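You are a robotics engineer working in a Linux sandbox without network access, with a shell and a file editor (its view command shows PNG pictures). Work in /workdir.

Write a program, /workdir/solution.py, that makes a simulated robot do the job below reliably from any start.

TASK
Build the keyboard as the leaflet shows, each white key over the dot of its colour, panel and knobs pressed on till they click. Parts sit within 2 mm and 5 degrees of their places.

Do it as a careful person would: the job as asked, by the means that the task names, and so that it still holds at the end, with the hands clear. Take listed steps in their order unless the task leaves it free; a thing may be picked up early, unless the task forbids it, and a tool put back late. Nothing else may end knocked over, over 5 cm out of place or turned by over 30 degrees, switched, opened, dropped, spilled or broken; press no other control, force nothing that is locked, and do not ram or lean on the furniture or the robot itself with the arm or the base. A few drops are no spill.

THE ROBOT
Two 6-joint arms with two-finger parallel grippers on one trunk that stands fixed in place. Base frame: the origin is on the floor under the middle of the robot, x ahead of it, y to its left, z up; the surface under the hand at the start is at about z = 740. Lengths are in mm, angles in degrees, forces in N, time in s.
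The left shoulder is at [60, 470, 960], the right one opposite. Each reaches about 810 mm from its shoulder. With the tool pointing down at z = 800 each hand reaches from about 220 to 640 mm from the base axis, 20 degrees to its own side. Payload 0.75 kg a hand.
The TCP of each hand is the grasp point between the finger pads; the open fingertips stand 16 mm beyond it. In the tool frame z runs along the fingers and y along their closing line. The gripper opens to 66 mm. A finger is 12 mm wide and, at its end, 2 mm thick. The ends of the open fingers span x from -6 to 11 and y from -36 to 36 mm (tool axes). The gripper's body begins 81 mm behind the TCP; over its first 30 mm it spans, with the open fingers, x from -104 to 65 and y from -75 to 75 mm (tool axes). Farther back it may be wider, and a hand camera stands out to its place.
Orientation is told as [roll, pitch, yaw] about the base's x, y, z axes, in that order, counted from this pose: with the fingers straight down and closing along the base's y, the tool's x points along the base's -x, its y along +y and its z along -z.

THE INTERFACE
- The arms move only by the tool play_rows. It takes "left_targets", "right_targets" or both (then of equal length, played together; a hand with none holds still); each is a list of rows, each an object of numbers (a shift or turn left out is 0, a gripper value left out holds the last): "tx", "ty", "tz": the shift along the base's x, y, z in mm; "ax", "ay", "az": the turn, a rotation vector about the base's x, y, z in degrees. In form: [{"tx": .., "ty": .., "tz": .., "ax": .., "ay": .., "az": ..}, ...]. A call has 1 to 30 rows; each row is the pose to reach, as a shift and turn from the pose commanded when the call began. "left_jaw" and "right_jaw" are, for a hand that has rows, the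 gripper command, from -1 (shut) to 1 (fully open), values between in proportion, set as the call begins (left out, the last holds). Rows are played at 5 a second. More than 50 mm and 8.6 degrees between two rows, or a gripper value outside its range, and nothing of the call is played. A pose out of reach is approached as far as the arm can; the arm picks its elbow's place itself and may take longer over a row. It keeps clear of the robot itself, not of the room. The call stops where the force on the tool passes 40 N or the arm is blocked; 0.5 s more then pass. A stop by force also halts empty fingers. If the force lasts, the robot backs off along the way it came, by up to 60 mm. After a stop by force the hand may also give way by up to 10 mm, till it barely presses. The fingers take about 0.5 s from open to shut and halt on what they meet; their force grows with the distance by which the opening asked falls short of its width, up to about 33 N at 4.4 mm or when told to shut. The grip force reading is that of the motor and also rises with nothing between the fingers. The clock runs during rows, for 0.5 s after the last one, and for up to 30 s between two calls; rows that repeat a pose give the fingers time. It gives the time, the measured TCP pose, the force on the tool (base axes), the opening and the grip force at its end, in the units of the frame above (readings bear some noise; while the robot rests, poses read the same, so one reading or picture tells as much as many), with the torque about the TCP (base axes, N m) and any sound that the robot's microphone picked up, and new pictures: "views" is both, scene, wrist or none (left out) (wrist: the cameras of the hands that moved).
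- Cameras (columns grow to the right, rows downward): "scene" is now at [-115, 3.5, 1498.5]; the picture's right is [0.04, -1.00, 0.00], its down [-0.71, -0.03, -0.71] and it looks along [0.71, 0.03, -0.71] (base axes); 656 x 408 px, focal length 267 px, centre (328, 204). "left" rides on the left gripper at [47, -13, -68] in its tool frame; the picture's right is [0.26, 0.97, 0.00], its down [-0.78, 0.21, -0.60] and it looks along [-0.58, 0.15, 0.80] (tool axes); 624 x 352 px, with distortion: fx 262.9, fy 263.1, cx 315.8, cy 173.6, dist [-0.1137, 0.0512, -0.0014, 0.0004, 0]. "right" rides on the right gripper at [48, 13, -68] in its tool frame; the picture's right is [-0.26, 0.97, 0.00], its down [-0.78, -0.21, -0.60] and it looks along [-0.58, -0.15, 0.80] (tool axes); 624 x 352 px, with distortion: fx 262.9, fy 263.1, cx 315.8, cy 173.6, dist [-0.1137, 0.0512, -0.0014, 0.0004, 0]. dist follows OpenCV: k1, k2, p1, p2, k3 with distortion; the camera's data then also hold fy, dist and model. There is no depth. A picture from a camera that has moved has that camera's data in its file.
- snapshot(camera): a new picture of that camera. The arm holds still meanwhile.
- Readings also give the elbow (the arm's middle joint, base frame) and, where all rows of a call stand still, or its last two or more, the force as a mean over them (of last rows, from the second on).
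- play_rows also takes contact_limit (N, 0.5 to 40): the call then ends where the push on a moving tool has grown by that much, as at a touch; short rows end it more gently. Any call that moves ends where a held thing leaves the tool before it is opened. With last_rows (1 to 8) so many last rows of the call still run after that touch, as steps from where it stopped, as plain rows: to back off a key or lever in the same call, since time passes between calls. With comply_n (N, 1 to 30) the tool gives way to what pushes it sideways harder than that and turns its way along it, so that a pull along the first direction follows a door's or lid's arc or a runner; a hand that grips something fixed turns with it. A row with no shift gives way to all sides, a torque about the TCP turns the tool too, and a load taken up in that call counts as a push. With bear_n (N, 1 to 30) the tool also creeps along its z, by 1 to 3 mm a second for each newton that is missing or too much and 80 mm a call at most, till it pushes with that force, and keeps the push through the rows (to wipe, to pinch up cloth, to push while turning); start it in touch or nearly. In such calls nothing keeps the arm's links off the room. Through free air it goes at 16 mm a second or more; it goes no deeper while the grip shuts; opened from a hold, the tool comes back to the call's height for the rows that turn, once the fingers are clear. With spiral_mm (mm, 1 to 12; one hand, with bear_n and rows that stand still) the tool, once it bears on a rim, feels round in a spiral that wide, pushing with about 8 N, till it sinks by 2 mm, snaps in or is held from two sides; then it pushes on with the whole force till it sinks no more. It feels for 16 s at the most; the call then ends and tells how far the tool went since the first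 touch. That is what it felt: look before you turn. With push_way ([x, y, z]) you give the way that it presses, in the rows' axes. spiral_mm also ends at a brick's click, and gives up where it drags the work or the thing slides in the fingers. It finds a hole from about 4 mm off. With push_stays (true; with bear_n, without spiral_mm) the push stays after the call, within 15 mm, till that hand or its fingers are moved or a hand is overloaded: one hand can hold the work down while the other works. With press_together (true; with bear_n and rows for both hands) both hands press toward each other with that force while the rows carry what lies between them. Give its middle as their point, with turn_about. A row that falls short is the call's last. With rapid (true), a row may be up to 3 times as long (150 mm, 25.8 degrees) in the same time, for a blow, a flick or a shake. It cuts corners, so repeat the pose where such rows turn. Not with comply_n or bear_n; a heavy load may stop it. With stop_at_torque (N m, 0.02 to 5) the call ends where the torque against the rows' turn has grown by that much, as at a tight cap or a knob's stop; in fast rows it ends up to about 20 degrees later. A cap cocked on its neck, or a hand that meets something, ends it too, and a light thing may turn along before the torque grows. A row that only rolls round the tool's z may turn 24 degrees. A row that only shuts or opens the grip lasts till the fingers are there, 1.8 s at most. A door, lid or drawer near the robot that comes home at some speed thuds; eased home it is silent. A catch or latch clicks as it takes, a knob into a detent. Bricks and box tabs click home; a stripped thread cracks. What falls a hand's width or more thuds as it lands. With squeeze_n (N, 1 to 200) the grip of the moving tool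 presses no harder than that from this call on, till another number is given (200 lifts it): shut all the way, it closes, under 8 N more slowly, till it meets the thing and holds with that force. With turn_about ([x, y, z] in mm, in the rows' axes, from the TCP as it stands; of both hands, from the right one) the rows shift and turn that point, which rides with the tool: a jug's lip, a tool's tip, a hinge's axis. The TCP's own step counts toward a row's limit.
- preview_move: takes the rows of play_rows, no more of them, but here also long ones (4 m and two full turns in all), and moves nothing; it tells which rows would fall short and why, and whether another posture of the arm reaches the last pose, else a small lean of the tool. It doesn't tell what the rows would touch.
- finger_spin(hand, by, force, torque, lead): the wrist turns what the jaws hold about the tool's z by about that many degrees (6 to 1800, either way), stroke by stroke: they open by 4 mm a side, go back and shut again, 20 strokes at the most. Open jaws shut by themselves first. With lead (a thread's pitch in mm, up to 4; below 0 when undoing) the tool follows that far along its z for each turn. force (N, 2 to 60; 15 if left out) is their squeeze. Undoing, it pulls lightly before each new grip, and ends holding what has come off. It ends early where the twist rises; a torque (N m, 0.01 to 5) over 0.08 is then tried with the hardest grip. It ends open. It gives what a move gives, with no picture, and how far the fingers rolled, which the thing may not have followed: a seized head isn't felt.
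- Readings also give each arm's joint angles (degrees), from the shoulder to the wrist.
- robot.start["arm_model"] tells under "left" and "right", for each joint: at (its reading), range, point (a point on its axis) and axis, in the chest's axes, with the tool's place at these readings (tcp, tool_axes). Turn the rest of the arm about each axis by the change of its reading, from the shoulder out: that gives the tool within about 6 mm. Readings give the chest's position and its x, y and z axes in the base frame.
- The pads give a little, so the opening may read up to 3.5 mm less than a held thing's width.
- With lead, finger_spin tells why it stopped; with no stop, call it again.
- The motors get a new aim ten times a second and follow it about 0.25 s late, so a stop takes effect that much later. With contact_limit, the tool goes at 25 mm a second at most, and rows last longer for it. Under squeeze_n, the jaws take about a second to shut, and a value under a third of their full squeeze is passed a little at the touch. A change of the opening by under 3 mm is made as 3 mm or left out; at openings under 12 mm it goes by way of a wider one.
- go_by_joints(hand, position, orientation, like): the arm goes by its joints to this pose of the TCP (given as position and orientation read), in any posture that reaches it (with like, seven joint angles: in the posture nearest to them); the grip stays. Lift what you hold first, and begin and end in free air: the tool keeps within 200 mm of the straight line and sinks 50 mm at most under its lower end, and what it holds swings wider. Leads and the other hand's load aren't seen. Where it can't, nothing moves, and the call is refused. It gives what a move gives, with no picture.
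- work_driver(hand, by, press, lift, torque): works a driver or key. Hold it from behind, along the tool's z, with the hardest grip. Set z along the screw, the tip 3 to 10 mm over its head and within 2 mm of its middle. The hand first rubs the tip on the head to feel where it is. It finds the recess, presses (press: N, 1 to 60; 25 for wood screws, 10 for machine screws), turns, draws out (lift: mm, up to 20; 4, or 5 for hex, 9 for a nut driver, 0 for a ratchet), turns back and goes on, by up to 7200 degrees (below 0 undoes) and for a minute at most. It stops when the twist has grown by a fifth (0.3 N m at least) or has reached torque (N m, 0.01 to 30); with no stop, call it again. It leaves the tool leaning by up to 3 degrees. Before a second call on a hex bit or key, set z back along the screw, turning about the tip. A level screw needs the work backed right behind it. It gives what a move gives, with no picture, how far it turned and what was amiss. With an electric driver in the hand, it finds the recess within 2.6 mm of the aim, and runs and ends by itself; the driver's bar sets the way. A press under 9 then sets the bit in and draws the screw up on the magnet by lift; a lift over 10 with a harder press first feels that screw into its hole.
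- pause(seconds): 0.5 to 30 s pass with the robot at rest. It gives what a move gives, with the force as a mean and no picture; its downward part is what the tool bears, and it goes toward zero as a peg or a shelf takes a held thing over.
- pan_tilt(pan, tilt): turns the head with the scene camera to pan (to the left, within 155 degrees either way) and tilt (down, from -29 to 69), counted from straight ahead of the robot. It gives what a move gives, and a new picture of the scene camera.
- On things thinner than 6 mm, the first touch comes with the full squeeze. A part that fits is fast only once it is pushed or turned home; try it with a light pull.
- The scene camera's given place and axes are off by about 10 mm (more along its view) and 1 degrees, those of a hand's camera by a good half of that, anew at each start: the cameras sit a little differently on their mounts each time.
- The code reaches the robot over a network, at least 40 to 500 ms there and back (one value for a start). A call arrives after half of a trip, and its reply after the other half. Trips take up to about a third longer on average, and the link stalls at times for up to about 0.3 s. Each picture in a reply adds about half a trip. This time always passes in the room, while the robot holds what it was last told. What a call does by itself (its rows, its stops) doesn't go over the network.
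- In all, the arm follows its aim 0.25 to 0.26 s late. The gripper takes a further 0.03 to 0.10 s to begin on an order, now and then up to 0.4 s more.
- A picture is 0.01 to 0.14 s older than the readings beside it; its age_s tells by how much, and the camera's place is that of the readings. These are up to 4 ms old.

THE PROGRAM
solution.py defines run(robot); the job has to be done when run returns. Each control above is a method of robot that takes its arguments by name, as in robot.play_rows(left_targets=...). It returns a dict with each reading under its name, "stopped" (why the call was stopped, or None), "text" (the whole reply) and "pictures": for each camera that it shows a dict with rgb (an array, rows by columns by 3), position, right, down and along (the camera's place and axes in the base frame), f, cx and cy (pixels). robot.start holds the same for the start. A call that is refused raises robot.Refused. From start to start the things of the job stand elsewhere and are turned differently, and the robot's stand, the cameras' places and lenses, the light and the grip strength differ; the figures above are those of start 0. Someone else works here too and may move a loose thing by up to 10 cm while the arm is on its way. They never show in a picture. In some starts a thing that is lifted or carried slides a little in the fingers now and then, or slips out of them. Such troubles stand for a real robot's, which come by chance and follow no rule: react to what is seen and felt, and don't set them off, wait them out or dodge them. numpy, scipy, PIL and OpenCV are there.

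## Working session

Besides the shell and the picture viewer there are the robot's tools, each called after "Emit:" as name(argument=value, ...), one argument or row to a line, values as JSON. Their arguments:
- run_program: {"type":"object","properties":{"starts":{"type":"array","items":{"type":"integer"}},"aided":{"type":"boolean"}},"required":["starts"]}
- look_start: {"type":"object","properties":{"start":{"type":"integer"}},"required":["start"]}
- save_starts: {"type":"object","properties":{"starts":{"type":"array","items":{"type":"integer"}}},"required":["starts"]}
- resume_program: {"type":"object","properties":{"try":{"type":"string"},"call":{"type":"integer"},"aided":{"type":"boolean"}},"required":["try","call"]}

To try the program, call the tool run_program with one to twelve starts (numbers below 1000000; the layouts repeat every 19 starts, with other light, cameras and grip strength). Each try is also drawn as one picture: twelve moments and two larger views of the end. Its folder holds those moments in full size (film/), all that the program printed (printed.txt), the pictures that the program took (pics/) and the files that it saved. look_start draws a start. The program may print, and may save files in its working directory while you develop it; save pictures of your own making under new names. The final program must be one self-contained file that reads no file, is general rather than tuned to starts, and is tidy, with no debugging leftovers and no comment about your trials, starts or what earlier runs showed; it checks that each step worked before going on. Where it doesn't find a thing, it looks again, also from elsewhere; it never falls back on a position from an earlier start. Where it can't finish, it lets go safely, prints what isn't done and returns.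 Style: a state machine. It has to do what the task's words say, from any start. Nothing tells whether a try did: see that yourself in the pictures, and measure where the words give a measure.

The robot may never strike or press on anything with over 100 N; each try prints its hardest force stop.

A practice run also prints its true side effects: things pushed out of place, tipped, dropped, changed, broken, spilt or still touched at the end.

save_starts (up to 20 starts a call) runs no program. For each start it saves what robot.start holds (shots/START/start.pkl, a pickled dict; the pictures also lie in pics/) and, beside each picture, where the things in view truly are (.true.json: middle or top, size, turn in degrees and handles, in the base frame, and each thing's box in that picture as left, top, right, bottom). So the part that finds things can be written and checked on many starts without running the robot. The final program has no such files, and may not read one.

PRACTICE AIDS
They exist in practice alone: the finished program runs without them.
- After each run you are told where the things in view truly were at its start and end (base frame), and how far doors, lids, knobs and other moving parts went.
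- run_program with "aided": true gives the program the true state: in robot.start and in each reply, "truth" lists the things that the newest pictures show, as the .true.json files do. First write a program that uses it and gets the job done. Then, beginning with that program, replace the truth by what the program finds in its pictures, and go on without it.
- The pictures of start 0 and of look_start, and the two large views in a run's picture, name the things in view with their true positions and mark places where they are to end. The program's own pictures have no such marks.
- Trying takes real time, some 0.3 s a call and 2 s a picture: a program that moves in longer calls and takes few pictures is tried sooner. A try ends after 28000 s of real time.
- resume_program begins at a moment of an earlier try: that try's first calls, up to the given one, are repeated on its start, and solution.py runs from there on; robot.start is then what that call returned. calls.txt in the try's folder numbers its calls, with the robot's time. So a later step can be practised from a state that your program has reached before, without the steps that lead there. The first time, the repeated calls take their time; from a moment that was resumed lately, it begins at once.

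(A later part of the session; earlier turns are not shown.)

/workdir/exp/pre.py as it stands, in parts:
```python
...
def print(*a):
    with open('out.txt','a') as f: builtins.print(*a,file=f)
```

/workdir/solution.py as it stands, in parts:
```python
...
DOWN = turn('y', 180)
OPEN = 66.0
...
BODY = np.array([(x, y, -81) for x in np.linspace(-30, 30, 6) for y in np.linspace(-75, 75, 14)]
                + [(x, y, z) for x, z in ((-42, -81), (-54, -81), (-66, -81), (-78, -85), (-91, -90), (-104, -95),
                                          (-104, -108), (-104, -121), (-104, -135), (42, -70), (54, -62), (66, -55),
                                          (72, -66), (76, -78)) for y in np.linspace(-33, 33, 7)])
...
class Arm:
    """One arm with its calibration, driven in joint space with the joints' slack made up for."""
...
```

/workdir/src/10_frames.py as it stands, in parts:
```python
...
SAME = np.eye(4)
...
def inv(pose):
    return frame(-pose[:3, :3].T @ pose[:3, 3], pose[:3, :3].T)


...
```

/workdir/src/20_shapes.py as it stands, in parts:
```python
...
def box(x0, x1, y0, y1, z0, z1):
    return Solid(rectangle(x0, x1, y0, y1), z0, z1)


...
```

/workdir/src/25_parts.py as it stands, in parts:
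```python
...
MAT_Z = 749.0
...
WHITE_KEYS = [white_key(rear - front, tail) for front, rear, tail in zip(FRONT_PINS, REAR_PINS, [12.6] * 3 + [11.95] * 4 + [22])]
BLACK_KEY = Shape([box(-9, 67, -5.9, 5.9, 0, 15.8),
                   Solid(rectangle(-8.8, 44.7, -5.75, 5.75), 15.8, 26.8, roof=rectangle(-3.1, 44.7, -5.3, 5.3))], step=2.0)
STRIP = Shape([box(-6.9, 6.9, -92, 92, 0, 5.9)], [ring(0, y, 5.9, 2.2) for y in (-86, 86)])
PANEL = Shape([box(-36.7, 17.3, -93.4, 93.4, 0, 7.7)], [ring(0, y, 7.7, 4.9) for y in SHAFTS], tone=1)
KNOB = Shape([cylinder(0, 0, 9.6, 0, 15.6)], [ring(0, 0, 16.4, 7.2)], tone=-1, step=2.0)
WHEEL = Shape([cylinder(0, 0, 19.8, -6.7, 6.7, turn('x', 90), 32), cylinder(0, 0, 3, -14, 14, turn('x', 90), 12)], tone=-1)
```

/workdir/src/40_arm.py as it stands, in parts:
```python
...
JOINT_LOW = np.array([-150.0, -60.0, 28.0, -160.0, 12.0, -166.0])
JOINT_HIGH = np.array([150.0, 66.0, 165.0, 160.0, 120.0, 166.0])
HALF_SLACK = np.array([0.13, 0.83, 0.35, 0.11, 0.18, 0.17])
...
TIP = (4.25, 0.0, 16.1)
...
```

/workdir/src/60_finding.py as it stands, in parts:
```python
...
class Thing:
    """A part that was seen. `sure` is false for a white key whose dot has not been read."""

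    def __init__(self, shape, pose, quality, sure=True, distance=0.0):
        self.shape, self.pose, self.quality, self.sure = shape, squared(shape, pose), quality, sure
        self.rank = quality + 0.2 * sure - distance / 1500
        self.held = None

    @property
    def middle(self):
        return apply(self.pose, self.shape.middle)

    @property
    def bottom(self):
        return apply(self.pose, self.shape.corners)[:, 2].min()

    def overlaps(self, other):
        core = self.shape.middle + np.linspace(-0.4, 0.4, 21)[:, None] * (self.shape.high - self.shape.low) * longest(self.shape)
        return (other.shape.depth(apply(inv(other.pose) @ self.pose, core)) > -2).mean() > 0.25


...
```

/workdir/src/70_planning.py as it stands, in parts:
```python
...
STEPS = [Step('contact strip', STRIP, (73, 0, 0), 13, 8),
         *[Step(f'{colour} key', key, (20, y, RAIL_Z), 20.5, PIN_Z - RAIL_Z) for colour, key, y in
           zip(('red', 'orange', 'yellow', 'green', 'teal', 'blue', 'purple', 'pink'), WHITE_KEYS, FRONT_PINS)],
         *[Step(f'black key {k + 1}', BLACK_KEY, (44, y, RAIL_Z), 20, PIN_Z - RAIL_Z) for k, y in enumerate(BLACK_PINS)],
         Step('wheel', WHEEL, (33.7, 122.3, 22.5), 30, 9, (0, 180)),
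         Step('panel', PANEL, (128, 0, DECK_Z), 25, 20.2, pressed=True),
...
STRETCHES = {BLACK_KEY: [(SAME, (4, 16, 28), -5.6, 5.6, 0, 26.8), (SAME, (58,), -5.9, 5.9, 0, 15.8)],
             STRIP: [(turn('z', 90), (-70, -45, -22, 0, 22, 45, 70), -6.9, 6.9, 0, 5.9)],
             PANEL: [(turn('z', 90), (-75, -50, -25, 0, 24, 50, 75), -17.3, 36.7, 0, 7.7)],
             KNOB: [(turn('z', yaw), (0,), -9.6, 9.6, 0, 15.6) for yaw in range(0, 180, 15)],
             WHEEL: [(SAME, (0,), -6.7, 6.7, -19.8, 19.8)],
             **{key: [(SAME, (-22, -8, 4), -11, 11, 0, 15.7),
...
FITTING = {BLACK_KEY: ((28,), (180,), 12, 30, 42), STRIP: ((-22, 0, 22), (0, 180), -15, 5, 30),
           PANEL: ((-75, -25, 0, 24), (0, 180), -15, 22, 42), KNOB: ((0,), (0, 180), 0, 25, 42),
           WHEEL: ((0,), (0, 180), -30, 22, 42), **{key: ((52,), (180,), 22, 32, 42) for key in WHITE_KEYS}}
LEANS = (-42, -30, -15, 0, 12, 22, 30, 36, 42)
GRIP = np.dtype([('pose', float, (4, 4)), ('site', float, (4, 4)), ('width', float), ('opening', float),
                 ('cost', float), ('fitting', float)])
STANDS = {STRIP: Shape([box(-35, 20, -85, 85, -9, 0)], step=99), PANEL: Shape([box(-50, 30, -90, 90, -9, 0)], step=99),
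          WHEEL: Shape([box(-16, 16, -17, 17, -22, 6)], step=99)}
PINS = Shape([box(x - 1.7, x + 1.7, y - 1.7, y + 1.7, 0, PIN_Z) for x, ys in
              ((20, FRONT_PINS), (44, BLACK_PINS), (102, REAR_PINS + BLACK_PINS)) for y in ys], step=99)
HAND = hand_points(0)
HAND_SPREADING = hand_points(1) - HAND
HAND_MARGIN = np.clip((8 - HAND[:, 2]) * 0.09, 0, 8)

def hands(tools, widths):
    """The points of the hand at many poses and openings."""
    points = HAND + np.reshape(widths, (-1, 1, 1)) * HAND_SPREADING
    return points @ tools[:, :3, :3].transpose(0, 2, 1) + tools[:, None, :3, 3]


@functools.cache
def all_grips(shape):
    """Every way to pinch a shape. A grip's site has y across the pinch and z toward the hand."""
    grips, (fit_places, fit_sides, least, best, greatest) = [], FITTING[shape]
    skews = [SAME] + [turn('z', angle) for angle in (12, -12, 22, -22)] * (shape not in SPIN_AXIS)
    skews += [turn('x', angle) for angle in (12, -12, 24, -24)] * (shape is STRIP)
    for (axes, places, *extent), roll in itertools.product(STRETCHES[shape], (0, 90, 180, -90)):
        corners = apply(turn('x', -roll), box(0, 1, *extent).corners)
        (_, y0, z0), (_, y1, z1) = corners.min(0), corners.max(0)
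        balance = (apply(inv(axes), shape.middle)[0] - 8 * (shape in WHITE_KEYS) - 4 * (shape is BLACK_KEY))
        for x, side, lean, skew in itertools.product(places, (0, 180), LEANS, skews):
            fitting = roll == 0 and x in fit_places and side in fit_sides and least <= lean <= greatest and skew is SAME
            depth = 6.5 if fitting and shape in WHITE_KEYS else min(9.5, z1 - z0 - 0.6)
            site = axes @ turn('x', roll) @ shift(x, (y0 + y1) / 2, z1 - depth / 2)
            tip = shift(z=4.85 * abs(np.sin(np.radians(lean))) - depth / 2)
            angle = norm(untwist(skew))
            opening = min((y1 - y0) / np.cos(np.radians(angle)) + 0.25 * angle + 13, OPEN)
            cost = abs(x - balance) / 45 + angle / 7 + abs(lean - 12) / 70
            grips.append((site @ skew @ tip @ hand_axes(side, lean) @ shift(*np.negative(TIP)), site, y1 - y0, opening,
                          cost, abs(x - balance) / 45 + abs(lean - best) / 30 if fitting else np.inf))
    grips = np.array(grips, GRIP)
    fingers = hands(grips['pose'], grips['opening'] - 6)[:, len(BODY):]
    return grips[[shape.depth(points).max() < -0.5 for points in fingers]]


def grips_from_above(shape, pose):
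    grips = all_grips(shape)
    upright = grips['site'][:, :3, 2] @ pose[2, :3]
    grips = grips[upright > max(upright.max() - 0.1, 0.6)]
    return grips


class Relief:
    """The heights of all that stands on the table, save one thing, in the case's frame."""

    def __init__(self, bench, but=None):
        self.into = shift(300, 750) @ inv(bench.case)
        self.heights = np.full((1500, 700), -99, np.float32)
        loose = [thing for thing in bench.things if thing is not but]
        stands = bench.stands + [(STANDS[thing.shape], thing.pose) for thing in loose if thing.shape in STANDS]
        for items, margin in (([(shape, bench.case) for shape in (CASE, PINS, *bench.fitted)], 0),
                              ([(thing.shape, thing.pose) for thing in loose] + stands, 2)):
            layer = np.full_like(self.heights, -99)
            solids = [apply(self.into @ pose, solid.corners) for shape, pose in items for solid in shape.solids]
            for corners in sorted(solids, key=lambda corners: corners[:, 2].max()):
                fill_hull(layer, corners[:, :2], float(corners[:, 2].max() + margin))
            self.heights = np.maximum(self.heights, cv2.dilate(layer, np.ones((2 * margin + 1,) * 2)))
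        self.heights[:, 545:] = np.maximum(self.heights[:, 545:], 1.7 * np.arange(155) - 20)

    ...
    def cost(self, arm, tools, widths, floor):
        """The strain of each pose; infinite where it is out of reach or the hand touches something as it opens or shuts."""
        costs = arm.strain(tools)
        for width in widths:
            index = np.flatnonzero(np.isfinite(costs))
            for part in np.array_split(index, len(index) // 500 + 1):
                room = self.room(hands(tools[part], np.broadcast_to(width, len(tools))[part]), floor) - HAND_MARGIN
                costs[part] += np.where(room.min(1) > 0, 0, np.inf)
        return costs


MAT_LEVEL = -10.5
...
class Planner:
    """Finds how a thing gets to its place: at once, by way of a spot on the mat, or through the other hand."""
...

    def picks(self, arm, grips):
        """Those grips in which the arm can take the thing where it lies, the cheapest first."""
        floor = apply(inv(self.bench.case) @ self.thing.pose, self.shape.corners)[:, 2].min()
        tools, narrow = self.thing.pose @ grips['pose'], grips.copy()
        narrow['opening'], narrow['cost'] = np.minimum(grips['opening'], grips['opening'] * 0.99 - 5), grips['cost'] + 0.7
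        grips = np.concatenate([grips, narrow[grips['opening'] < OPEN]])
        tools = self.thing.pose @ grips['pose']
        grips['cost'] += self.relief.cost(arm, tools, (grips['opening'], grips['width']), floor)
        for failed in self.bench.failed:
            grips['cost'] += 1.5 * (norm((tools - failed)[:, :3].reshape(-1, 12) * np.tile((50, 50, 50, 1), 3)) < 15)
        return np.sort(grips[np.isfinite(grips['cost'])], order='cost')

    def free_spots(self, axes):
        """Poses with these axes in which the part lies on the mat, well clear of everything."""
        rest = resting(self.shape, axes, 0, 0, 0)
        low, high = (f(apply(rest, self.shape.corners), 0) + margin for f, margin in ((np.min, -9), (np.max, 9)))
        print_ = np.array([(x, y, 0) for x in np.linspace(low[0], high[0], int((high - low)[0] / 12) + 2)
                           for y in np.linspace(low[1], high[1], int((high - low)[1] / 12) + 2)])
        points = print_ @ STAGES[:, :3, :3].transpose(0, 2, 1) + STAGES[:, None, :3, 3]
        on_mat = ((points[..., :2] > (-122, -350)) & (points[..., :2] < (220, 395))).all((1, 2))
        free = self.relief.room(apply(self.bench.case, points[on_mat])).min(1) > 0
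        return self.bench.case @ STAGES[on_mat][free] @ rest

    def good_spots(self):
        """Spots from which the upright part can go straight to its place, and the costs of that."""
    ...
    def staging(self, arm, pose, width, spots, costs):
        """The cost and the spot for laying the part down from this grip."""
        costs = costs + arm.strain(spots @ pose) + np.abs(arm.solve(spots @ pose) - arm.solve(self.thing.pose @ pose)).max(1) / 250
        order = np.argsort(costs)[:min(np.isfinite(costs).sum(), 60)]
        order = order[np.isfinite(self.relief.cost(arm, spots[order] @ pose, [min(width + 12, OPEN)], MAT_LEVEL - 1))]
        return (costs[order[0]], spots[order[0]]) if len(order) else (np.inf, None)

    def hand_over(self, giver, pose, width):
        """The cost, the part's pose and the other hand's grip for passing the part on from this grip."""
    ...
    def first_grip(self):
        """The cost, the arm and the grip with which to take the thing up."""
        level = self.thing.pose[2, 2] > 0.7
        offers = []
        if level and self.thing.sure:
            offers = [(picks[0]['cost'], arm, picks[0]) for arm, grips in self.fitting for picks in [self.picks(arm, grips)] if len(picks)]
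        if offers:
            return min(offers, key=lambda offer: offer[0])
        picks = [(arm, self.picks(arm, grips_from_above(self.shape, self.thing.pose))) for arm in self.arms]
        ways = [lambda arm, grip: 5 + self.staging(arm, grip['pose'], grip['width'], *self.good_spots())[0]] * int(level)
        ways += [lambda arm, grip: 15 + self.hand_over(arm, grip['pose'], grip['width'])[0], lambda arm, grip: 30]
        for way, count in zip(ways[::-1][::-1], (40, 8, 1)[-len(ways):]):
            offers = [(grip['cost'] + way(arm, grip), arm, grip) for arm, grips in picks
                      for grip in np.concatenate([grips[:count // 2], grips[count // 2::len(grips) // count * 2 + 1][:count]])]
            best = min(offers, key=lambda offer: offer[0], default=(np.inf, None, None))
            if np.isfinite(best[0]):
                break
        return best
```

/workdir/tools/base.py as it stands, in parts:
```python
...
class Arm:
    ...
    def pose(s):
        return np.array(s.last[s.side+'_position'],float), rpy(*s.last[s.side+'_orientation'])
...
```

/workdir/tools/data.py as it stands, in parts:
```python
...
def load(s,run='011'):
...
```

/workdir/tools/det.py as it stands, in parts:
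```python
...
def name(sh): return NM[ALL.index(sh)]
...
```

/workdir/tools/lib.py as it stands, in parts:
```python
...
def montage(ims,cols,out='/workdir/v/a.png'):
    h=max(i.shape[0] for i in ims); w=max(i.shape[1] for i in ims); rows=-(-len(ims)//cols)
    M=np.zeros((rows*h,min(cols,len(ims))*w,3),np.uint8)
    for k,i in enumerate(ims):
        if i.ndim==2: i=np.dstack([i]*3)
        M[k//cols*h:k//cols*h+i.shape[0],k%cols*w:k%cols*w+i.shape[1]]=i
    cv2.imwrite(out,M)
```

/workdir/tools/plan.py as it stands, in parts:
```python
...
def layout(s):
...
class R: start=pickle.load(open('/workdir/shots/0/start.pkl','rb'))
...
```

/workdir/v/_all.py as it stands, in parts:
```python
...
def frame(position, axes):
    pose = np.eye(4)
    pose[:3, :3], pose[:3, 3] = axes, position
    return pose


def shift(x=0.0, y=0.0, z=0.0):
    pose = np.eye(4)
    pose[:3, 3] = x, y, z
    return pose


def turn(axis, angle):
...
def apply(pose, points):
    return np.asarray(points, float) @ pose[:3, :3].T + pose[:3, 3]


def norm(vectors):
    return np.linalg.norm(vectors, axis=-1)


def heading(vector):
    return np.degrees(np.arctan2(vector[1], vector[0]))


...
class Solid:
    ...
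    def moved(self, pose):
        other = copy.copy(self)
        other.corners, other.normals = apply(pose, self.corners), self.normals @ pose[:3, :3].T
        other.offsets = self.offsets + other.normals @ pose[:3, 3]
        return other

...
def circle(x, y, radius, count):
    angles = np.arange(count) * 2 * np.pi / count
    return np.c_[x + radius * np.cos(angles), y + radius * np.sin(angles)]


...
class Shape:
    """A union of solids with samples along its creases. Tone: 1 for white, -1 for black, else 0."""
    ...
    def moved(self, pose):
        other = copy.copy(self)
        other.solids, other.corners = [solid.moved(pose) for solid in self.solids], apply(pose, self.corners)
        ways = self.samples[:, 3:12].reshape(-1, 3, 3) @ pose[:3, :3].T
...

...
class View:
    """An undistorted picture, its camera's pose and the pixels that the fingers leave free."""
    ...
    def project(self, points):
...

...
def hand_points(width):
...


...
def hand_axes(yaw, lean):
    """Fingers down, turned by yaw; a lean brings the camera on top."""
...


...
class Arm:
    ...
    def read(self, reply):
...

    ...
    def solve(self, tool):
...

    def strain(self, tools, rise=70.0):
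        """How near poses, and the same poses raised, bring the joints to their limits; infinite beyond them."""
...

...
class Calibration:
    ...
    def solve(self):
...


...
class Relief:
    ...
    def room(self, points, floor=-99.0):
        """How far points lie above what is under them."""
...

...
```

View /workdir/v/a.png

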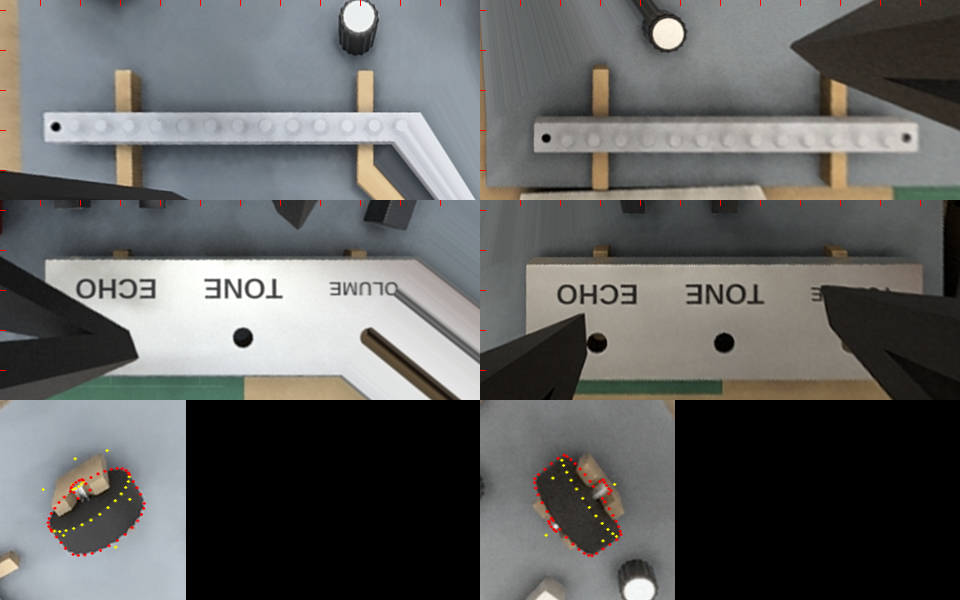

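```bash
cd /workdir; python3 - <<'E'
p='src/70_planning.py'; s=open(p).read()
a=s.index("STANDS = {"); b=s.index("PINS = Shape")
s=s[:a]+'''# Turns about the upright and about the part's length, for parts that lie too far off for a square grip.
SKEWS = {STRIP: ((0, 12, 24), (0, 12, 24)), PANEL: ((0, 8, 13, 17), (0, 4)), KNOB: ((0,), (0, 20)), WHEEL: ((0, 20), (0, 12)),
         **{key: ((0, 14, 26, 38, 50), (0, 14, 28)) for key in (BLACK_KEY, *WHITE_KEYS)}}
STANDS = {STRIP: Shape([box(-32, 32, y - 5, y + 5, -9, -2) for y in (-60, 60)], step=99),
          PANEL: Shape([box(-44, 24, y - 5, y + 5, -9, -2) for y in (-60, 60)], step=99),
          WHEEL: Shape([box(-16, 16, -15, 15, -22, 5)], step=99)}
'''+s[b:]
a=s.index("@functools.cache\ndef all_grips"); b=s.index("class Relief")
s=s[:a]+'''@functools.cache
def stretch_grips(shape, index, roll, skewed):
    """The ways to pinch a stretch that lies rolled by some angle. A site has y across the pinch and z toward the hand."""
    axes, places, *extent = STRETCHES[shape][index]
    fit_places, fit_sides, least, best, greatest = FITTING[shape]
    corners = apply(turn('x', -roll), box(0, 1, *extent).corners)
    (_, y0, z0), (_, y1, z1) = corners.min(0), corners.max(0)
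    balance = apply(inv(axes), shape.middle)[0] - 8 * (shape in WHITE_KEYS) - 4 * (shape is BLACK_KEY)
    skews = itertools.product(*(sorted({*angles, *np.negative(angles)}) for angles in SKEWS[shape])) if skewed else [(0, 0)]
    grips = []
    for (yaw, tilt), x, side, lean in itertools.product(skews, places, (0, 180), LEANS[4 * skewed:]):
        fitting = roll == 0 and x in fit_places and side in fit_sides and least <= lean <= greatest and not skewed
        depth = 6.5 if fitting and shape in WHITE_KEYS else min(9.5, z1 - z0 - 0.6)
        site = axes @ turn('x', roll) @ shift(x, (y0 + y1) / 2, z1 - depth / 2)
        tip = shift(z=4.85 * abs(np.sin(np.radians(lean))) - depth / 2)
        opening = (y1 - y0) / np.cos(np.radians(yaw)) + 18 * abs(np.tan(np.radians(yaw))) + 0.2 * abs(tilt) + 13
        cost = abs(x - balance) / 45
        grips.append((site @ turn('x', tilt) @ turn('z', yaw) @ tip @ hand_axes(side, lean) @ shift(*np.negative(TIP)), site,
                      y1 - y0, min(opening, OPEN), cost + abs(yaw) / 9 + abs(tilt) / 9 + abs(lean - 12) / 70,
                      cost + abs(lean - best) / 30 if fitting else np.inf))
    grips = np.array(grips, GRIP)
    fingers = hands(grips['pose'], np.where(grips['opening'] < OPEN, grips['opening'] - 6, OPEN - 2))[:, len(BODY):]
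    return grips[[shape.depth(points[points[:, 2] == points[:, 2]]).max() < -0.5 for points in fingers]]


def grips_from_above(shape, pose, skewed=False):
    ways = {(index, roll): (pose @ stretch[0] @ turn('x', roll))[2, 2]
            for index, stretch in enumerate(STRETCHES[shape]) for roll in (0, 90, 180, -90)}
    return np.concatenate([stretch_grips(shape, *way, skewed) for way in ways if ways[way] > max(ways.values()) - 0.05])


'''.replace("points[points[:, 2] == points[:, 2]]","points")+s[b:]
a=s.index("    def picks(self"); b=s.index("    def free_spots")
s=s[:a]+'''    def picks(self, arm, grips):
        """Those grips in which the arm can take the thing where it lies, the cheapest first."""
        floor = min(apply(inv(self.bench.case) @ self.thing.pose, self.shape.corners)[:, 2].min(), MAT_LEVEL) + 0.5
        narrow = grips[grips['opening'] < OPEN]
        narrow['opening'] -= 5
        narrow['cost'] += 0.7
        grips = np.concatenate([grips, narrow])
        tools = self.thing.pose @ grips['pose']
        grips['cost'] += self.relief.cost(arm, tools, (grips['opening'], grips['width']), floor)
        for failed in self.bench.failed:
            grips['cost'] += 1.5 * (norm((tools - failed)[:, :3].reshape(-1, 12) * np.tile((50, 50, 50, 1), 3)) < 15)
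        return np.sort(grips[np.isfinite(grips['cost'])], order='cost')

'''+s[b:]
a=s.index("        picks = [(arm, self.picks(arm, grips_from_above")
s=s[:a]+'''        for skewed in (False, True):
            picks = [(arm, self.picks(arm, grips_from_above(self.shape, self.thing.pose, skewed))) for arm in self.arms]
            if any(len(grips) for _, grips in picks):
                break
        ways = [(30, lambda arm, grip: 5 + self.staging(arm, grip['pose'], grip['width'], *self.good_spots())[0])] * int(level)
        ways += [(6, lambda arm, grip: 15 + self.hand_over(arm, grip['pose'], grip['width'])[0])] * (not skewed)
        for count, way in ways + [(1, lambda arm, grip: 30)]:
            offers = [(grip['cost'] + way(arm, grip), arm, grip) for arm, grips in picks
                      for grip in [*grips[:count], *grips[count::len(grips) // count + 1]]]
            best = min(offers, key=lambda offer: offer[0], default=(np.inf, None, None))
            if np.isfinite(best[0]):
                break
        return best

'''
s=s.replace("for thing in loose if thing.shape in STANDS]","for thing in bench.things if thing.on_stand]")
s=s.replace("LEANS = (-42, -30, -15, 0, 12, 22, 30, 36, 42)","LEANS = (-30, -15, 0, 12, -40, 22, 28, 33, 38, 42)")
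open(p,'w').write(s)
p='src/60_finding.py'; s=open(p).read()
s=s.replace('''    def overlaps(self''','''    @property
    def on_stand(self):
        return self.shape in (STRIP, PANEL, WHEEL) and self.pose[2, 2] > 0.98 and (self.shape is WHEEL or self.bottom > MAT_Z + 4)

    def overlaps(self''')
open(p,'w').write(s)
E
cd tools; cat > t.py <<'E'
from plan import *
for s,shape in ((1,BLACK_KEY),(3,BLACK_KEY),(4,BLACK_KEY),(11,BLACK_KEY),(9,PANEL),(10,PANEL),(9,STRIP),(10,STRIP),(0,WHITE_KEYS[2]),(5,WHITE_KEYS[0])):
    B=layout(s); st=[x for x in STEPS if x.shape is shape][-1]
    for x in STEPS[:STEPS.index(st)]: B.fitted.append(x.shape.moved(x.slots[0])); B.things=[t for t in B.things if t.shape is not x.shape or t.shape is shape]
    t=max([t for t in B.things if t.shape is shape],key=lambda t:t.middle[0]); t0=time.time()
    c,a,g=Planner(arms,B,st,t).first_grip()
    print(s,name(shape),t.middle,round(time.time()-t0,1),c,a and (a.side,g['site'][:3,3],g['opening'],Rotation.from_matrix((inv(g['site'])@g['pose']@DOWN)[:3,:3]).as_euler('XZY',degrees=True),a.solve(t.pose@g['pose'])))
E
python3 t.py | sed 's/np.float64//g;s/array//g'
```

```text
1 black [635. -22. 762.] 0.2 inf None
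3 black [629.  21. 762.] 0.0 inf None
4 black [ 632. -146.  762.] 0.1 10.839203463379572 ('right', ([28.  ,  0.  , 22.05]), (41.276145285933794), ([-180.,  -38., -152.]), ([  36.24,   62.4 ,   44.88,  -24.43,   55.09, -122.75]))
11 black [620. -10. 762.] 0.0 inf None
9 control [677. 190. 761.] 0.2 13.7412888653834 ('left', ([-9.7 , 75.  ,  4.15]), (66.0), ([ 0., 17., 42.]), ([ 6.35, 65.79, 45.68, 45.94, 58.75, 91.96]))
10 control [677. 140. 761.] 0.1 35.34338132490983 ('left', ([-9.7 , 75.  ,  4.15]), (66.0), ([-4., 17., 42.]), ([11.44, 65.3 , 47.39, 47.54, 51.6 , 91.49]))
9 contact [ 680.  -310.   759.5] 0.2 10.41709142761016 ('right', ([0.  , 0.  , 3.25]), (36.1200969789371), ([-180.,   24., -147.]), ([  4.94,  62.14,  49.11,  34.78,  56.66, 102.51]))
10 contact [ 680.  -360.   759.5] 0.1 9.622133404526878 ('right', ([0.  , 0.  , 3.25]), (36.1200969789371), ([-180.,   24., -147.]), ([-0.06, 61.54, 50.33, 35.57, 58.84, 97.58]))
0 yellow [583. -58. 757.] 0.1 8.527824797386183 ('right', ([66.  , -4.7 , 10.95]), (25.6), ([ 0.,  0., 38.]), ([24.43, 64.48, 46.89, 41.28, 59.6 , 93.7 ]))
5 red [405. 170. 757.] 0.1 8.540047439800317 ('left', ([ 4.  ,  0.  , 10.95]), (35.0), ([-180.,    0., -138.]), ([ 59.24,  31.19, 122.72, -90.73,  33.8 , -41.08]))
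```

```bash
cd /workdir/tools; cat > t.py <<'E'
from plan import *
m=R.start['arm_model']['right']; print([ (j['range']) for j in (m['joints'] if 'joints' in m else m) ])
for s,shape in ((1,BLACK_KEY),(3,BLACK_KEY),(11,BLACK_KEY)):
  for fitted in (0,1):
    B=layout(s); st=[x for x in STEPS if x.shape is shape][0]
    for x in STEPS[:STEPS.index(st)*fitted]: B.fitted.append(x.shape.moved(x.slots[0])); B.things=[t for t in B.things if t.shape is not x.shape or t.shape is shape]
    t=max([t for t in B.things if t.shape is shape],key=lambda t:t.middle[0]); P=Planner(arms,B,st,t)
    g=grips_from_above(shape,t.pose,True)
    for a in arms:
        T=t.pose@g['pose']; q=a.solve(T); room=(P.relief.room(hands(T,g['opening']),-10)-HAND_MARGIN).min(1)
        ok=(q[:,2]>14)&(q[:,1]<72)&(abs(q[:,5])<170)
        for k in np.flatnonzero(ok)[np.argsort(-room[ok])][:3]: print(s,fitted,a.side,heading(t.pose[:3,0]).round(),q[k],room[k].round(1),g['site'][k][:3,3],Rotation.from_matrix((inv(g['site'][k])@g['pose'][k]@DOWN)[:3,:3]).as_euler('XZY',degrees=True))
E
python3 t.py | sed 's/np.float64//g;s/array//g'
```

```text
Traceback (most recent call last):
  File "/workdir/tools/t.py", line 2, in <module>
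    m=R.start['arm_model']['right']; print([ (j['range']) for j in (m['joints'] if 'joints' in m else m) ])
                                              ~^^^^^^^^^
TypeError: string indices must be integers, not 'str'
```

```bash
cd /workdir/tools; sed -i '2s/.*/print(str(R.start["arm_model"]["right"])[:1200])/' t.py; python3 t.py | sed 's/np.float64//g;s/array//g'
```

```text
{'at': [39.83, 4.31, 0.0, 88.31, -0.03, 87.93, 39.82], 'range': [[-175.0, 175.0], [-104.0, 70.0], [0.0, 0.0], [2.0, 178.0], [-175.0, 175.0], [-105.0, 126.0], [-175.0, 175.0]], 'point': [[60.0, -470.0, -48.1], [60.0, -470.0, 0.0], [60.0, -470.0, 0.0], [122.9, -417.5, 294.7], [276.3, -289.6, 285.6], [353.0, -225.6, 281.0], [352.3, -226.3, 176.3]], 'axis': [[0.0, 0.0, 1.0], [-0.6406, 0.7679, 0.0], [0.0, 0.0, 0.0], [-0.6406, 0.7679, 0.0], [0.7671, 0.6399, -0.0456], [-0.6406, 0.7679, -0.0006], [-0.007, -0.0066, -1.0]], 'slides': [False, False, False, False, False, False, False], 'tcp': [351.7, -226.9, 81.3], 'tool_axes': [[-1.0, 0.0005, 0.0062], [0.0005, 1.0, -0.0066], [-0.0062, -0.0066, -1.0]]}
1 0 left -65.0 [ 36.95  69.3   36.81  16.93  33.92 155.29] -10.5 [ 4.    0.   22.05] [-180.  -14. -138.]
1 0 left -65.0 [  42.9    69.72   35.95  -18.7    34.88 -152.53] -12.1 [ 4.    0.   22.05] [-180.  -38. -138.]
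1 0 left -65.0 [ 37.64  70.59  33.24  10.89  36.99 141.41] -13.5 [ 4.    0.   22.05] [-166.    0. -142.]
1 0 right -65.0 [ 34.33  71.07  32.21  18.7   40.13 136.65] -15.7 [28.    0.   22.05] [ 14. -50.  28.]
1 0 right -65.0 [ 34.67  71.31  32.86  22.53  37.72 107.4 ] -17.8 [16.    0.   22.05] [ 28. -26.  22.]
1 0 right -65.0 [30.64 70.2  37.31 27.98 36.35 99.2 ] -18.4 [58.    0.   11.05] [ 28. -26.  22.]
1 1 left -65.0 [ 36.95  69.3   36.81  16.93  33.92 155.29] -10.5 [ 4.    0.   22.05] [-180.  -14. -138.]
1 1 left -65.0 [  42.9    69.72   35.95  -18.7    34.88 -152.53] -13.5 [ 4.    0.   22.05] [-180.  -38. -138.]
1 1 left -65.0 [ 37.64  70.59  33.24  10.89  36.99 141.41] -13.5 [ 4.    0.   22.05] [-166.    0. -142.]
1 1 right -65.0 [ 34.33  71.07  32.21  18.7   40.13 136.65] -15.7 [28.    0.   22.05] [ 14. -50.  28.]
1 1 right -65.0 [ 34.67  71.31  32.86  22.53  37.72 107.4 ] -17.8 [16.    0.   22.05] [ 28. -26.  22.]
1 1 right -65.0 [30.64 70.2  37.31 27.98 36.35 99.2 ] -18.4 [58.    0.   11.05] [ 28. -26.  22.]
3 0 left 58.0 [30.37 68.9  41.42 35.01 33.09 98.44] -12.8 [58.    0.   11.05] [-28.  38.  22.]
3 0 left 58.0 [ 29.31  70.92  37.12  37.38  38.53 111.79] -15.1 [58.    0.   11.05] [-14.  50.  33.]
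3 0 left 58.0 [ 32.23  69.24  38.35  35.06  37.24 115.86] -20.1 [28.    0.   22.05] [-14.  50.  33.]
3 0 right 58.0 [  42.6    70.89   33.57  -12.49   34.68 -161.76] -12.1 [16.    0.   22.05] [-180.   26. -138.]
3 0 right 58.0 [ 42.08  69.81  33.71 -10.67  37.4   16.26] -13.6 [ 4.    0.   22.05] [  0. -26. -40.]
3 0 right 58.0 [39.34 69.19 34.98  5.09 36.03 -7.69] -13.6 [ 4.    0.   22.05] [ -0. -14. -40.]
3 1 left 58.0 [30.37 68.9  41.42 35.01 33.09 98.44] -12.8 [58.    0.   11.05] [-28.  38.  22.]
3 1 left 58.0 [ 29.31  70.92  37.12  37.38  38.53 111.79] -15.1 [58.    0.   11.05] [-14.  50.  33.]
3 1 left 58.0 [ 32.23  69.24  38.35  35.06  37.24 115.86] -20.1 [28.    0.   22.05] [-14.  50.  33.]
3 1 right 58.0 [  42.6    70.89   33.57  -12.49   34.68 -161.76] -13.5 [16.    0.   22.05] [-180.   26. -138.]
3 1 right 58.0 [ 42.08  69.81  33.71 -10.67  37.4   16.26] -13.6 [ 4.    0.   22.05] [  0. -26. -40.]
3 1 right 58.0 [39.34 69.19 34.98  5.09 36.03 -7.69] -13.6 [ 4.    0.   22.05] [ -0. -14. -40.]
11 0 left 91.0 [ 38.1   70.91  33.52  15.01  35.23 157.99] -15.2 [28.    0.   22.05] [ 0. 38. 42.]
11 0 left 91.0 [ 38.86  71.67  31.48   9.38  36.64 146.57] -18.9 [28.    0.   22.05] [-14.  26.  33.]
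11 0 left 91.0 [35.81 71.23 34.79 29.21 33.77 98.41] -18.9 [28.    0.   22.05] [-28.   0.  38.]
11 0 right 91.0 [ 31.78  68.81  35.91  28.11  45.71 132.25] -12.7 [ 4.    0.   22.05] [-180.   26. -142.]
11 0 right 91.0 [ 32.77  71.92  29.57  26.16  48.14 135.43] -12.7 [16.    0.   22.05] [-180.   26. -142.]
11 0 right 91.0 [ 34.75  68.44  34.51  13.66  46.21 154.99] -13.6 [ 4.    0.   22.05] [-180.   38. -147.]
11 1 left 91.0 [ 38.1   70.91  33.52  15.01  35.23 157.99] -15.2 [28.    0.   22.05] [ 0. 38. 42.]
11 1 left 91.0 [ 38.86  71.67  31.48   9.38  36.64 146.57] -18.9 [28.    0.   22.05] [-14.  26.  33.]
11 1 left 91.0 [35.81 71.23 34.79 29.21 33.77 98.41] -18.9 [28.    0.   22.05] [-28.   0.  38.]
11 1 right 91.0 [ 31.78  68.81  35.91  28.11  45.71 132.25] -12.7 [ 4.    0.   22.05] [-180.   26. -142.]
11 1 right 91.0 [ 32.77  71.92  29.57  26.16  48.14 135.43] -12.7 [16.    0.   22.05] [-180.   26. -142.]
11 1 right 91.0 [ 34.75  68.44  34.51  13.66  46.21 154.99] -13.6 [ 4.    0.   22.05] [-180.   38. -147.]
```

```bash
cd /workdir; python3 - <<'E'
p='src/70_planning.py'; s=open(p).read()
a=s.index("# Turns about the upright"); b=s.index("STANDS = {")
s=s[:a]+'''# The greatest turns about the upright and about the part's length, for parts that lie too far off for a square grip.
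SKEWS = {STRIP: (25, 28), PANEL: (18, 5), KNOB: (0, 25), WHEEL: (25, 15), **{key: (50, 36) for key in (BLACK_KEY, *WHITE_KEYS)}}
'''+s[b:]
a=s.index("@functools.cache\ndef stretch_grips"); b=s.index("def grips_from_above")
s=s[:a]+'''@functools.cache
def stretch_grips(shape, index, roll, skewed):
    """The ways to pinch a stretch that lies rolled by some angle. A site has y across the pinch and z toward the hand."""
    axes, places, *extent = STRETCHES[shape][index]
    fit_places, fit_sides, least, best, greatest = FITTING[shape]
    corners = apply(turn('x', -roll), box(0, 1, *extent).corners)
    (_, y0, z0), (_, y1, z1) = corners.min(0), corners.max(0)
    full = min(9.5, z1 - z0 - 0.6)
    if skewed:
        random, (most_yaw, most_tilt) = np.random.default_rng(index), SKEWS[shape]
        x, side, lean, yaw, tilt, depth = random.uniform(
            (places[0] - 3 * (shape not in SPIN_AXIS), 0, -44, -most_yaw, -most_tilt, min(5, full)),
            (places[-1] + 3 * (shape not in SPIN_AXIS), 360, 44, most_yaw, most_tilt, full), (16000 // len(STRETCHES[shape]), 6)).T
        side = side // 180 * 180
    else:
        x, side, lean, yaw, tilt, depth = np.array(list(itertools.product(places, (0, 180), LEANS, [0], [0], [full]))).T
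    fitting = np.isin(x, fit_places) & np.isin(side, fit_sides) & (least <= lean) & (lean <= greatest) & (roll == 0 and not skewed)
    depth = np.where(fitting & (shape in WHITE_KEYS), 6.5, depth)
    grips = np.zeros(len(x), GRIP)
    site, pose = np.tile(SAME, (2, len(x), 1, 1))
    site[:, 0, 3], site[:, 1, 3], site[:, 2, 3] = x, (y0 + y1) / 2, z1 - depth / 2
    pose[:, :3, :3] = Rotation.from_euler('XZY', np.c_[tilt, yaw + side, lean + 180], degrees=True).as_matrix()
    pose[:, 2, 3] = 4.85 * np.abs(pose[:, 2, 0]) - depth / 2
    grips['site'] = axes @ turn('x', roll) @ site
    grips['pose'] = grips['site'] @ pose @ shift(*np.negative(TIP))
    grips['width'] = y1 - y0
    grips['opening'] = np.minimum((y1 - y0 + 18 * np.abs(pose[:, 0, 1]) + 10 * np.abs(pose[:, 2, 1])) / np.abs(pose[:, 1, 1]) + 13, OPEN)
    off_balance = np.abs(x - apply(inv(axes), shape.middle)[0] + 8 * (shape in WHITE_KEYS) + 4 * (shape is BLACK_KEY)) / 45
    grips['cost'] = off_balance + np.abs(lean - 12) / 70 + SKEWED * skewed + np.hypot(yaw, tilt) / 9 + (full - depth) / 3
    grips['fitting'] = np.where(fitting, off_balance + np.abs(lean - best) / 30, np.inf)
    tight = np.where(grips['opening'] < OPEN, grips['opening'] - 6, OPEN - 2)
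    depths = [shape.depth(hands(grips['pose'][part], tight[part], HAND[:, 2] > -8)).max(1)
              for part in np.array_split(np.arange(len(x)), len(x) // 500 + 1)]
    return grips[np.concatenate(depths) < -0.5]


'''+s[b:]
s=s.replace('''def hands(tools, widths):
    """The points of the hand at many poses and openings."""
    points = HAND + np.reshape(widths, (-1, 1, 1)) * HAND_SPREADING
''','''def hands(tools, widths, which=slice(None)):
    """The points of the hand at many poses and openings."""
    points = HAND[which] + np.reshape(widths, (-1, 1, 1)) * HAND_SPREADING[which]
''')
s=s.replace('''floor) - HAND_MARGIN
                costs[part] += np.where(room.min(1) > 0, 0, np.inf)''','''floor)
                costs[part] += np.where(room.min(1) > 0, 0.25 * (HAND_MARGIN - room).max(1).clip(0), np.inf)''')
s=s.replace("GRIP = np.dtype","SKEWED = 40.0\nGRIP = np.dtype").replace("LEANS = (-30, -15, 0, 12, -40, 22, 28, 33, 38, 42)","LEANS = (-40, -30, -15, 0, 12, 22, 28, 33, 38, 42)")
open(p,'w').write(s)
E
sed -i 's/JOINT_HIGH = np.array(\[150.0, 66.0, 165.0, 160.0, 120.0, 166.0\])/JOINT_HIGH = np.array([150.0, 68.5, 165.0, 160.0, 120.0, 168.0])/; s/JOINT_LOW = .*/JOINT_LOW = np.array([-150.0, -60.0, 26.0, -160.0, 12.0, -168.0])/' src/40_arm.py
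cd tools; cat > t.py <<'E'
from plan import *
for s,shape in ((1,BLACK_KEY),(3,BLACK_KEY),(4,BLACK_KEY),(11,BLACK_KEY),(9,PANEL),(10,PANEL),(9,STRIP),(10,STRIP),(0,WHITE_KEYS[2]),(5,WHITE_KEYS[0])):
    B=layout(s); st=[x for x in STEPS if x.shape is shape][0]
    for x in STEPS[:STEPS.index(st)]: B.fitted.append(x.shape.moved(x.slots[0])); B.things=[t for t in B.things if t.shape is not x.shape or t.shape is shape]
    t=max([t for t in B.things if t.shape is shape],key=lambda t:t.middle[0]); t0=time.time()
    P=Planner(arms,B,st,t); c,a,g=P.first_grip()
    print(s,name(shape),t.middle,round(time.time()-t0,1),round(c,1),a and (a.side,g['site'][:3,3],g['opening'].round(),Rotation.from_matrix((inv(g['site'])@g['pose']@DOWN)[:3,:3]).as_euler('XZY',degrees=True),a.solve(t.pose@g['pose'])[1:3],P.relief.room(hands((t.pose@g['pose'])[None],g['opening']),-10.5)[0,:len(BODY)].min().round(1)))
E
python3 t.py | sed 's/np.float64//g;s/array//g'
```

```text
1 black [635. -22. 762.] 0.2 inf None
3 black [629.  21. 762.] 0.2 56.0 ('left', ([56.5 ,  0.  , 13.25]), (45.0), ([149.91, -34.32, 161.7 ]), ([68.22, 39.88]), (4.7))
4 black [ 632. -146.  762.] 0.4 49.0 ('right', ([26.35,  0.  , 22.54]), (29.0), ([-159.8 ,   -0.67,  179.13]), ([62.46, 42.22]), (45.3))
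11 black [620. -10. 762.] 0.1 inf None
9 control [677. 190. 761.] 0.3 51.9 ('left', ([-9.7 , -4.79,  4.66]), (66.0), ([-4.35, 17.95, 43.36]), ([66.24, 46.04]), (13.6))
10 control [677. 140. 761.] 0.1 52.3 ('left', ([-9.7 , 43.99,  4.79]), (66.0), ([-4.09, 17.52, 43.83]), ([66.73, 45.15]), (13.1))
9 contact [ 680.  -310.   759.5] 0.3 50.7 ('right', ([ 0.  , 18.17,  3.28]), (29.0), ([ 178.53,   18.05, -147.46]), ([64.92, 43.42]), (9.3))
10 contact [ 680.  -360.   759.5] 0.2 49.3 ('right', ([ -0.  , -36.95,   3.28]), (32.0), ([ 174.07,   12.65, -148.4 ]), ([63.5 , 46.45]), (35.0))
0 yellow [583. -58. 757.] 0.1 8.1 ('right', ([52.  , -4.7 , 10.95]), (26.0), ([ 0.,  0., 42.]), ([65.94, 45.85]), (19.7))
5 red [405. 170. 757.] 0.1 8.3 ('left', ([ 4.  ,  0.  , 10.95]), (35.0), ([-180.,    0., -138.]), ([ 31.19, 122.72]), (19.7))
```

```bash
cd /workdir/tools; cat > t.py <<'E'
from plan import *
rng=np.random.default_rng(0)
for s in (1,3,11):
  for fitted in (0,1):
    shape=BLACK_KEY;B=layout(s); st=[x for x in STEPS if x.shape is shape][0]
    for x in STEPS[:STEPS.index(st)*fitted]: B.fitted.append(x.shape.moved(x.slots[0])); B.things=[t for t in B.things if t.shape is not x.shape or t.shape is shape]
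    t=max([t for t in B.things if t.shape is shape],key=lambda t:t.middle[0]); P=Planner(arms,B,st,t)
    for a in arms:
        n=300000; x,side,lean,yaw,tilt=rng.uniform((0,0,-50,-60,-45),(42,360,50,60,45),(n,5)).T; side=side//180*180
        T=np.tile(SAME,(n,1,1)); T[:,:3,:3]=Rotation.from_euler('XZY',np.c_[tilt,yaw+side,lean+180],degrees=True).as_matrix()
        T[:,0,3]=x; T[:,2,3]=26.8-6+4.85*abs(T[:,2,0]); T=t.pose@T@shift(*np.negative(TIP))
        ok=np.flatnonzero(np.isfinite(a.strain(T,40)))[:4000]
        if not len(ok): continue
        H=hands(T[ok],24); room=P.relief.room(H,-10.5)
        for k in np.argsort(-room.min(1))[:2]:
            j=room[k].argmin(); i=ok[k]; print(s,fitted,a.side,room[k].min().round(1),np.array([x[i],side[i],lean[i],yaw[i],tilt[i]]).round(),HAND[j].round(),apply(inv(B.case),H[k,j]).round())
E
python3 t.py
```

```text
1 0 left -0.1 [  6. 180.  50.  39. -13.] [-10.  10. -11.] [148.  27.  27.]
1 0 left -1.0 [  6. 180.  49.  40. -11.] [-104.    0.  -95.] [42. 98. 22.]
1 0 right 8.8 [ 40. 180. -22. -15.  34.] [ 30.  63. -81.] [116. -83.  36.]
1 0 right 8.2 [ 37. 180. -14. -11.  35.] [-16.  14. -26.] [148.  -3.  35.]
1 1 left 1.2 [  5. 180.  50.  36. -15.] [-10.  10. -11.] [148.  30.  28.]
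1 1 left 0.0 [  7. 180.  50.  40. -13.] [-10.  10. -11.] [148.  26.  27.]
1 1 right 7.1 [ 40. 180. -14.  -9.  36.] [-16.  14. -26.] [148.  -6.  34.]
1 1 right 4.6 [ 42.   0.  14. -19.  35.] [ 18. -21. -27.] [146. -10.  32.]
3 0 left 17.0 [ 42.   0.  28.  46. -19.] [-104.   33. -121.] [108. 270.  35.]
3 0 left 11.6 [ 41.   0.  22.  43. -26.] [ 17.  19. -23.] [148. 119.  39.]
3 0 right 1.2 [  3.   0. -49. -26.  21.] [15.  3. -7.] [147.  80.  28.]
3 0 right 1.1 [  6.   0. -49. -30.  20.] [15.  3. -7.] [148.  84.  28.]
3 1 left 13.0 [ 41.   0.  20.  43. -25.] [ 17.  19. -23.] [149. 117.  40.]
3 1 left 10.7 [ 40.   0.  25.  39. -26.] [ 17.  19. -23.] [147. 122.  38.]
3 1 right -1.8 [  0.   0. -49. -31.  21.] [ 66. -22. -55.] [98. 17. 23.]
3 1 right -1.9 [  4. 180.  47. -33.  22.] [-13.   4. -19.] [149.  50.  25.]
11 0 left -3.1 [ 42. 180. -48.  48.   8.] [ 13. -11.  -3.] [148.  82.  24.]
11 0 left -3.2 [ 41. 180. -48.  47.   8.] [ 13. -11.  -3.] [148.  82.  24.]
11 0 right 2.7 [  7.   0. -46. -56.  14.] [14. 12. -7.] [148.  57.  30.]
11 0 right 2.3 [  8.   0. -45. -56.  13.] [14. 12. -7.] [147.  59.  29.]
11 1 left -3.0 [ 40. 180. -48.  52.   9.] [ 13. -11.  -3.] [148.  79.  24.]
11 1 left -4.1 [ 39. 180. -46.  45.   5.] [ 13. -11.  -3.] [147.  81.  23.]
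11 1 right 2.4 [  7.   0. -45. -49.  12.] [14. 12. -7.] [147.  53.  30.]
11 1 right 1.2 [  6.   0. -46. -56.  11.] [14. 12. -7.] [147.  56.  28.]
```

```bash
cd /workdir/tools; cat > t2.py <<'E'
from data import *
ims=[]
for s in (0,3,7):
    S=pickle.load(open(f'/workdir/shots/{s}/start.pkl','rb'))
    class R: start=S
    p=S['pictures']['scene']; v=View(p,frame(p['position'],np.c_[p['right'],p['down'],p['along']]))
    for side in ('left','right'):
        a=Arm(R,side); px=v.project(apply(a.reading,hand_points(66))); c=px.mean(0); lo=(c-(42,48)).astype(int); sc=5
        im=cv2.resize(np.uint8(255*(v.rgb.clip(0,255)/255)**.55)[lo[1]:lo[1]+90,lo[0]:lo[0]+84,::-1].copy(),None,fx=sc,fy=sc,interpolation=cv2.INTER_CUBIC)
        for q in (px-lo+.5)*sc: cv2.circle(im,tuple(q.astype(int)),1,(0,0,255),-1)
        ims.append(im)
montage(ims,3)
E
python3 t2.py
```

```text
(no output)
```

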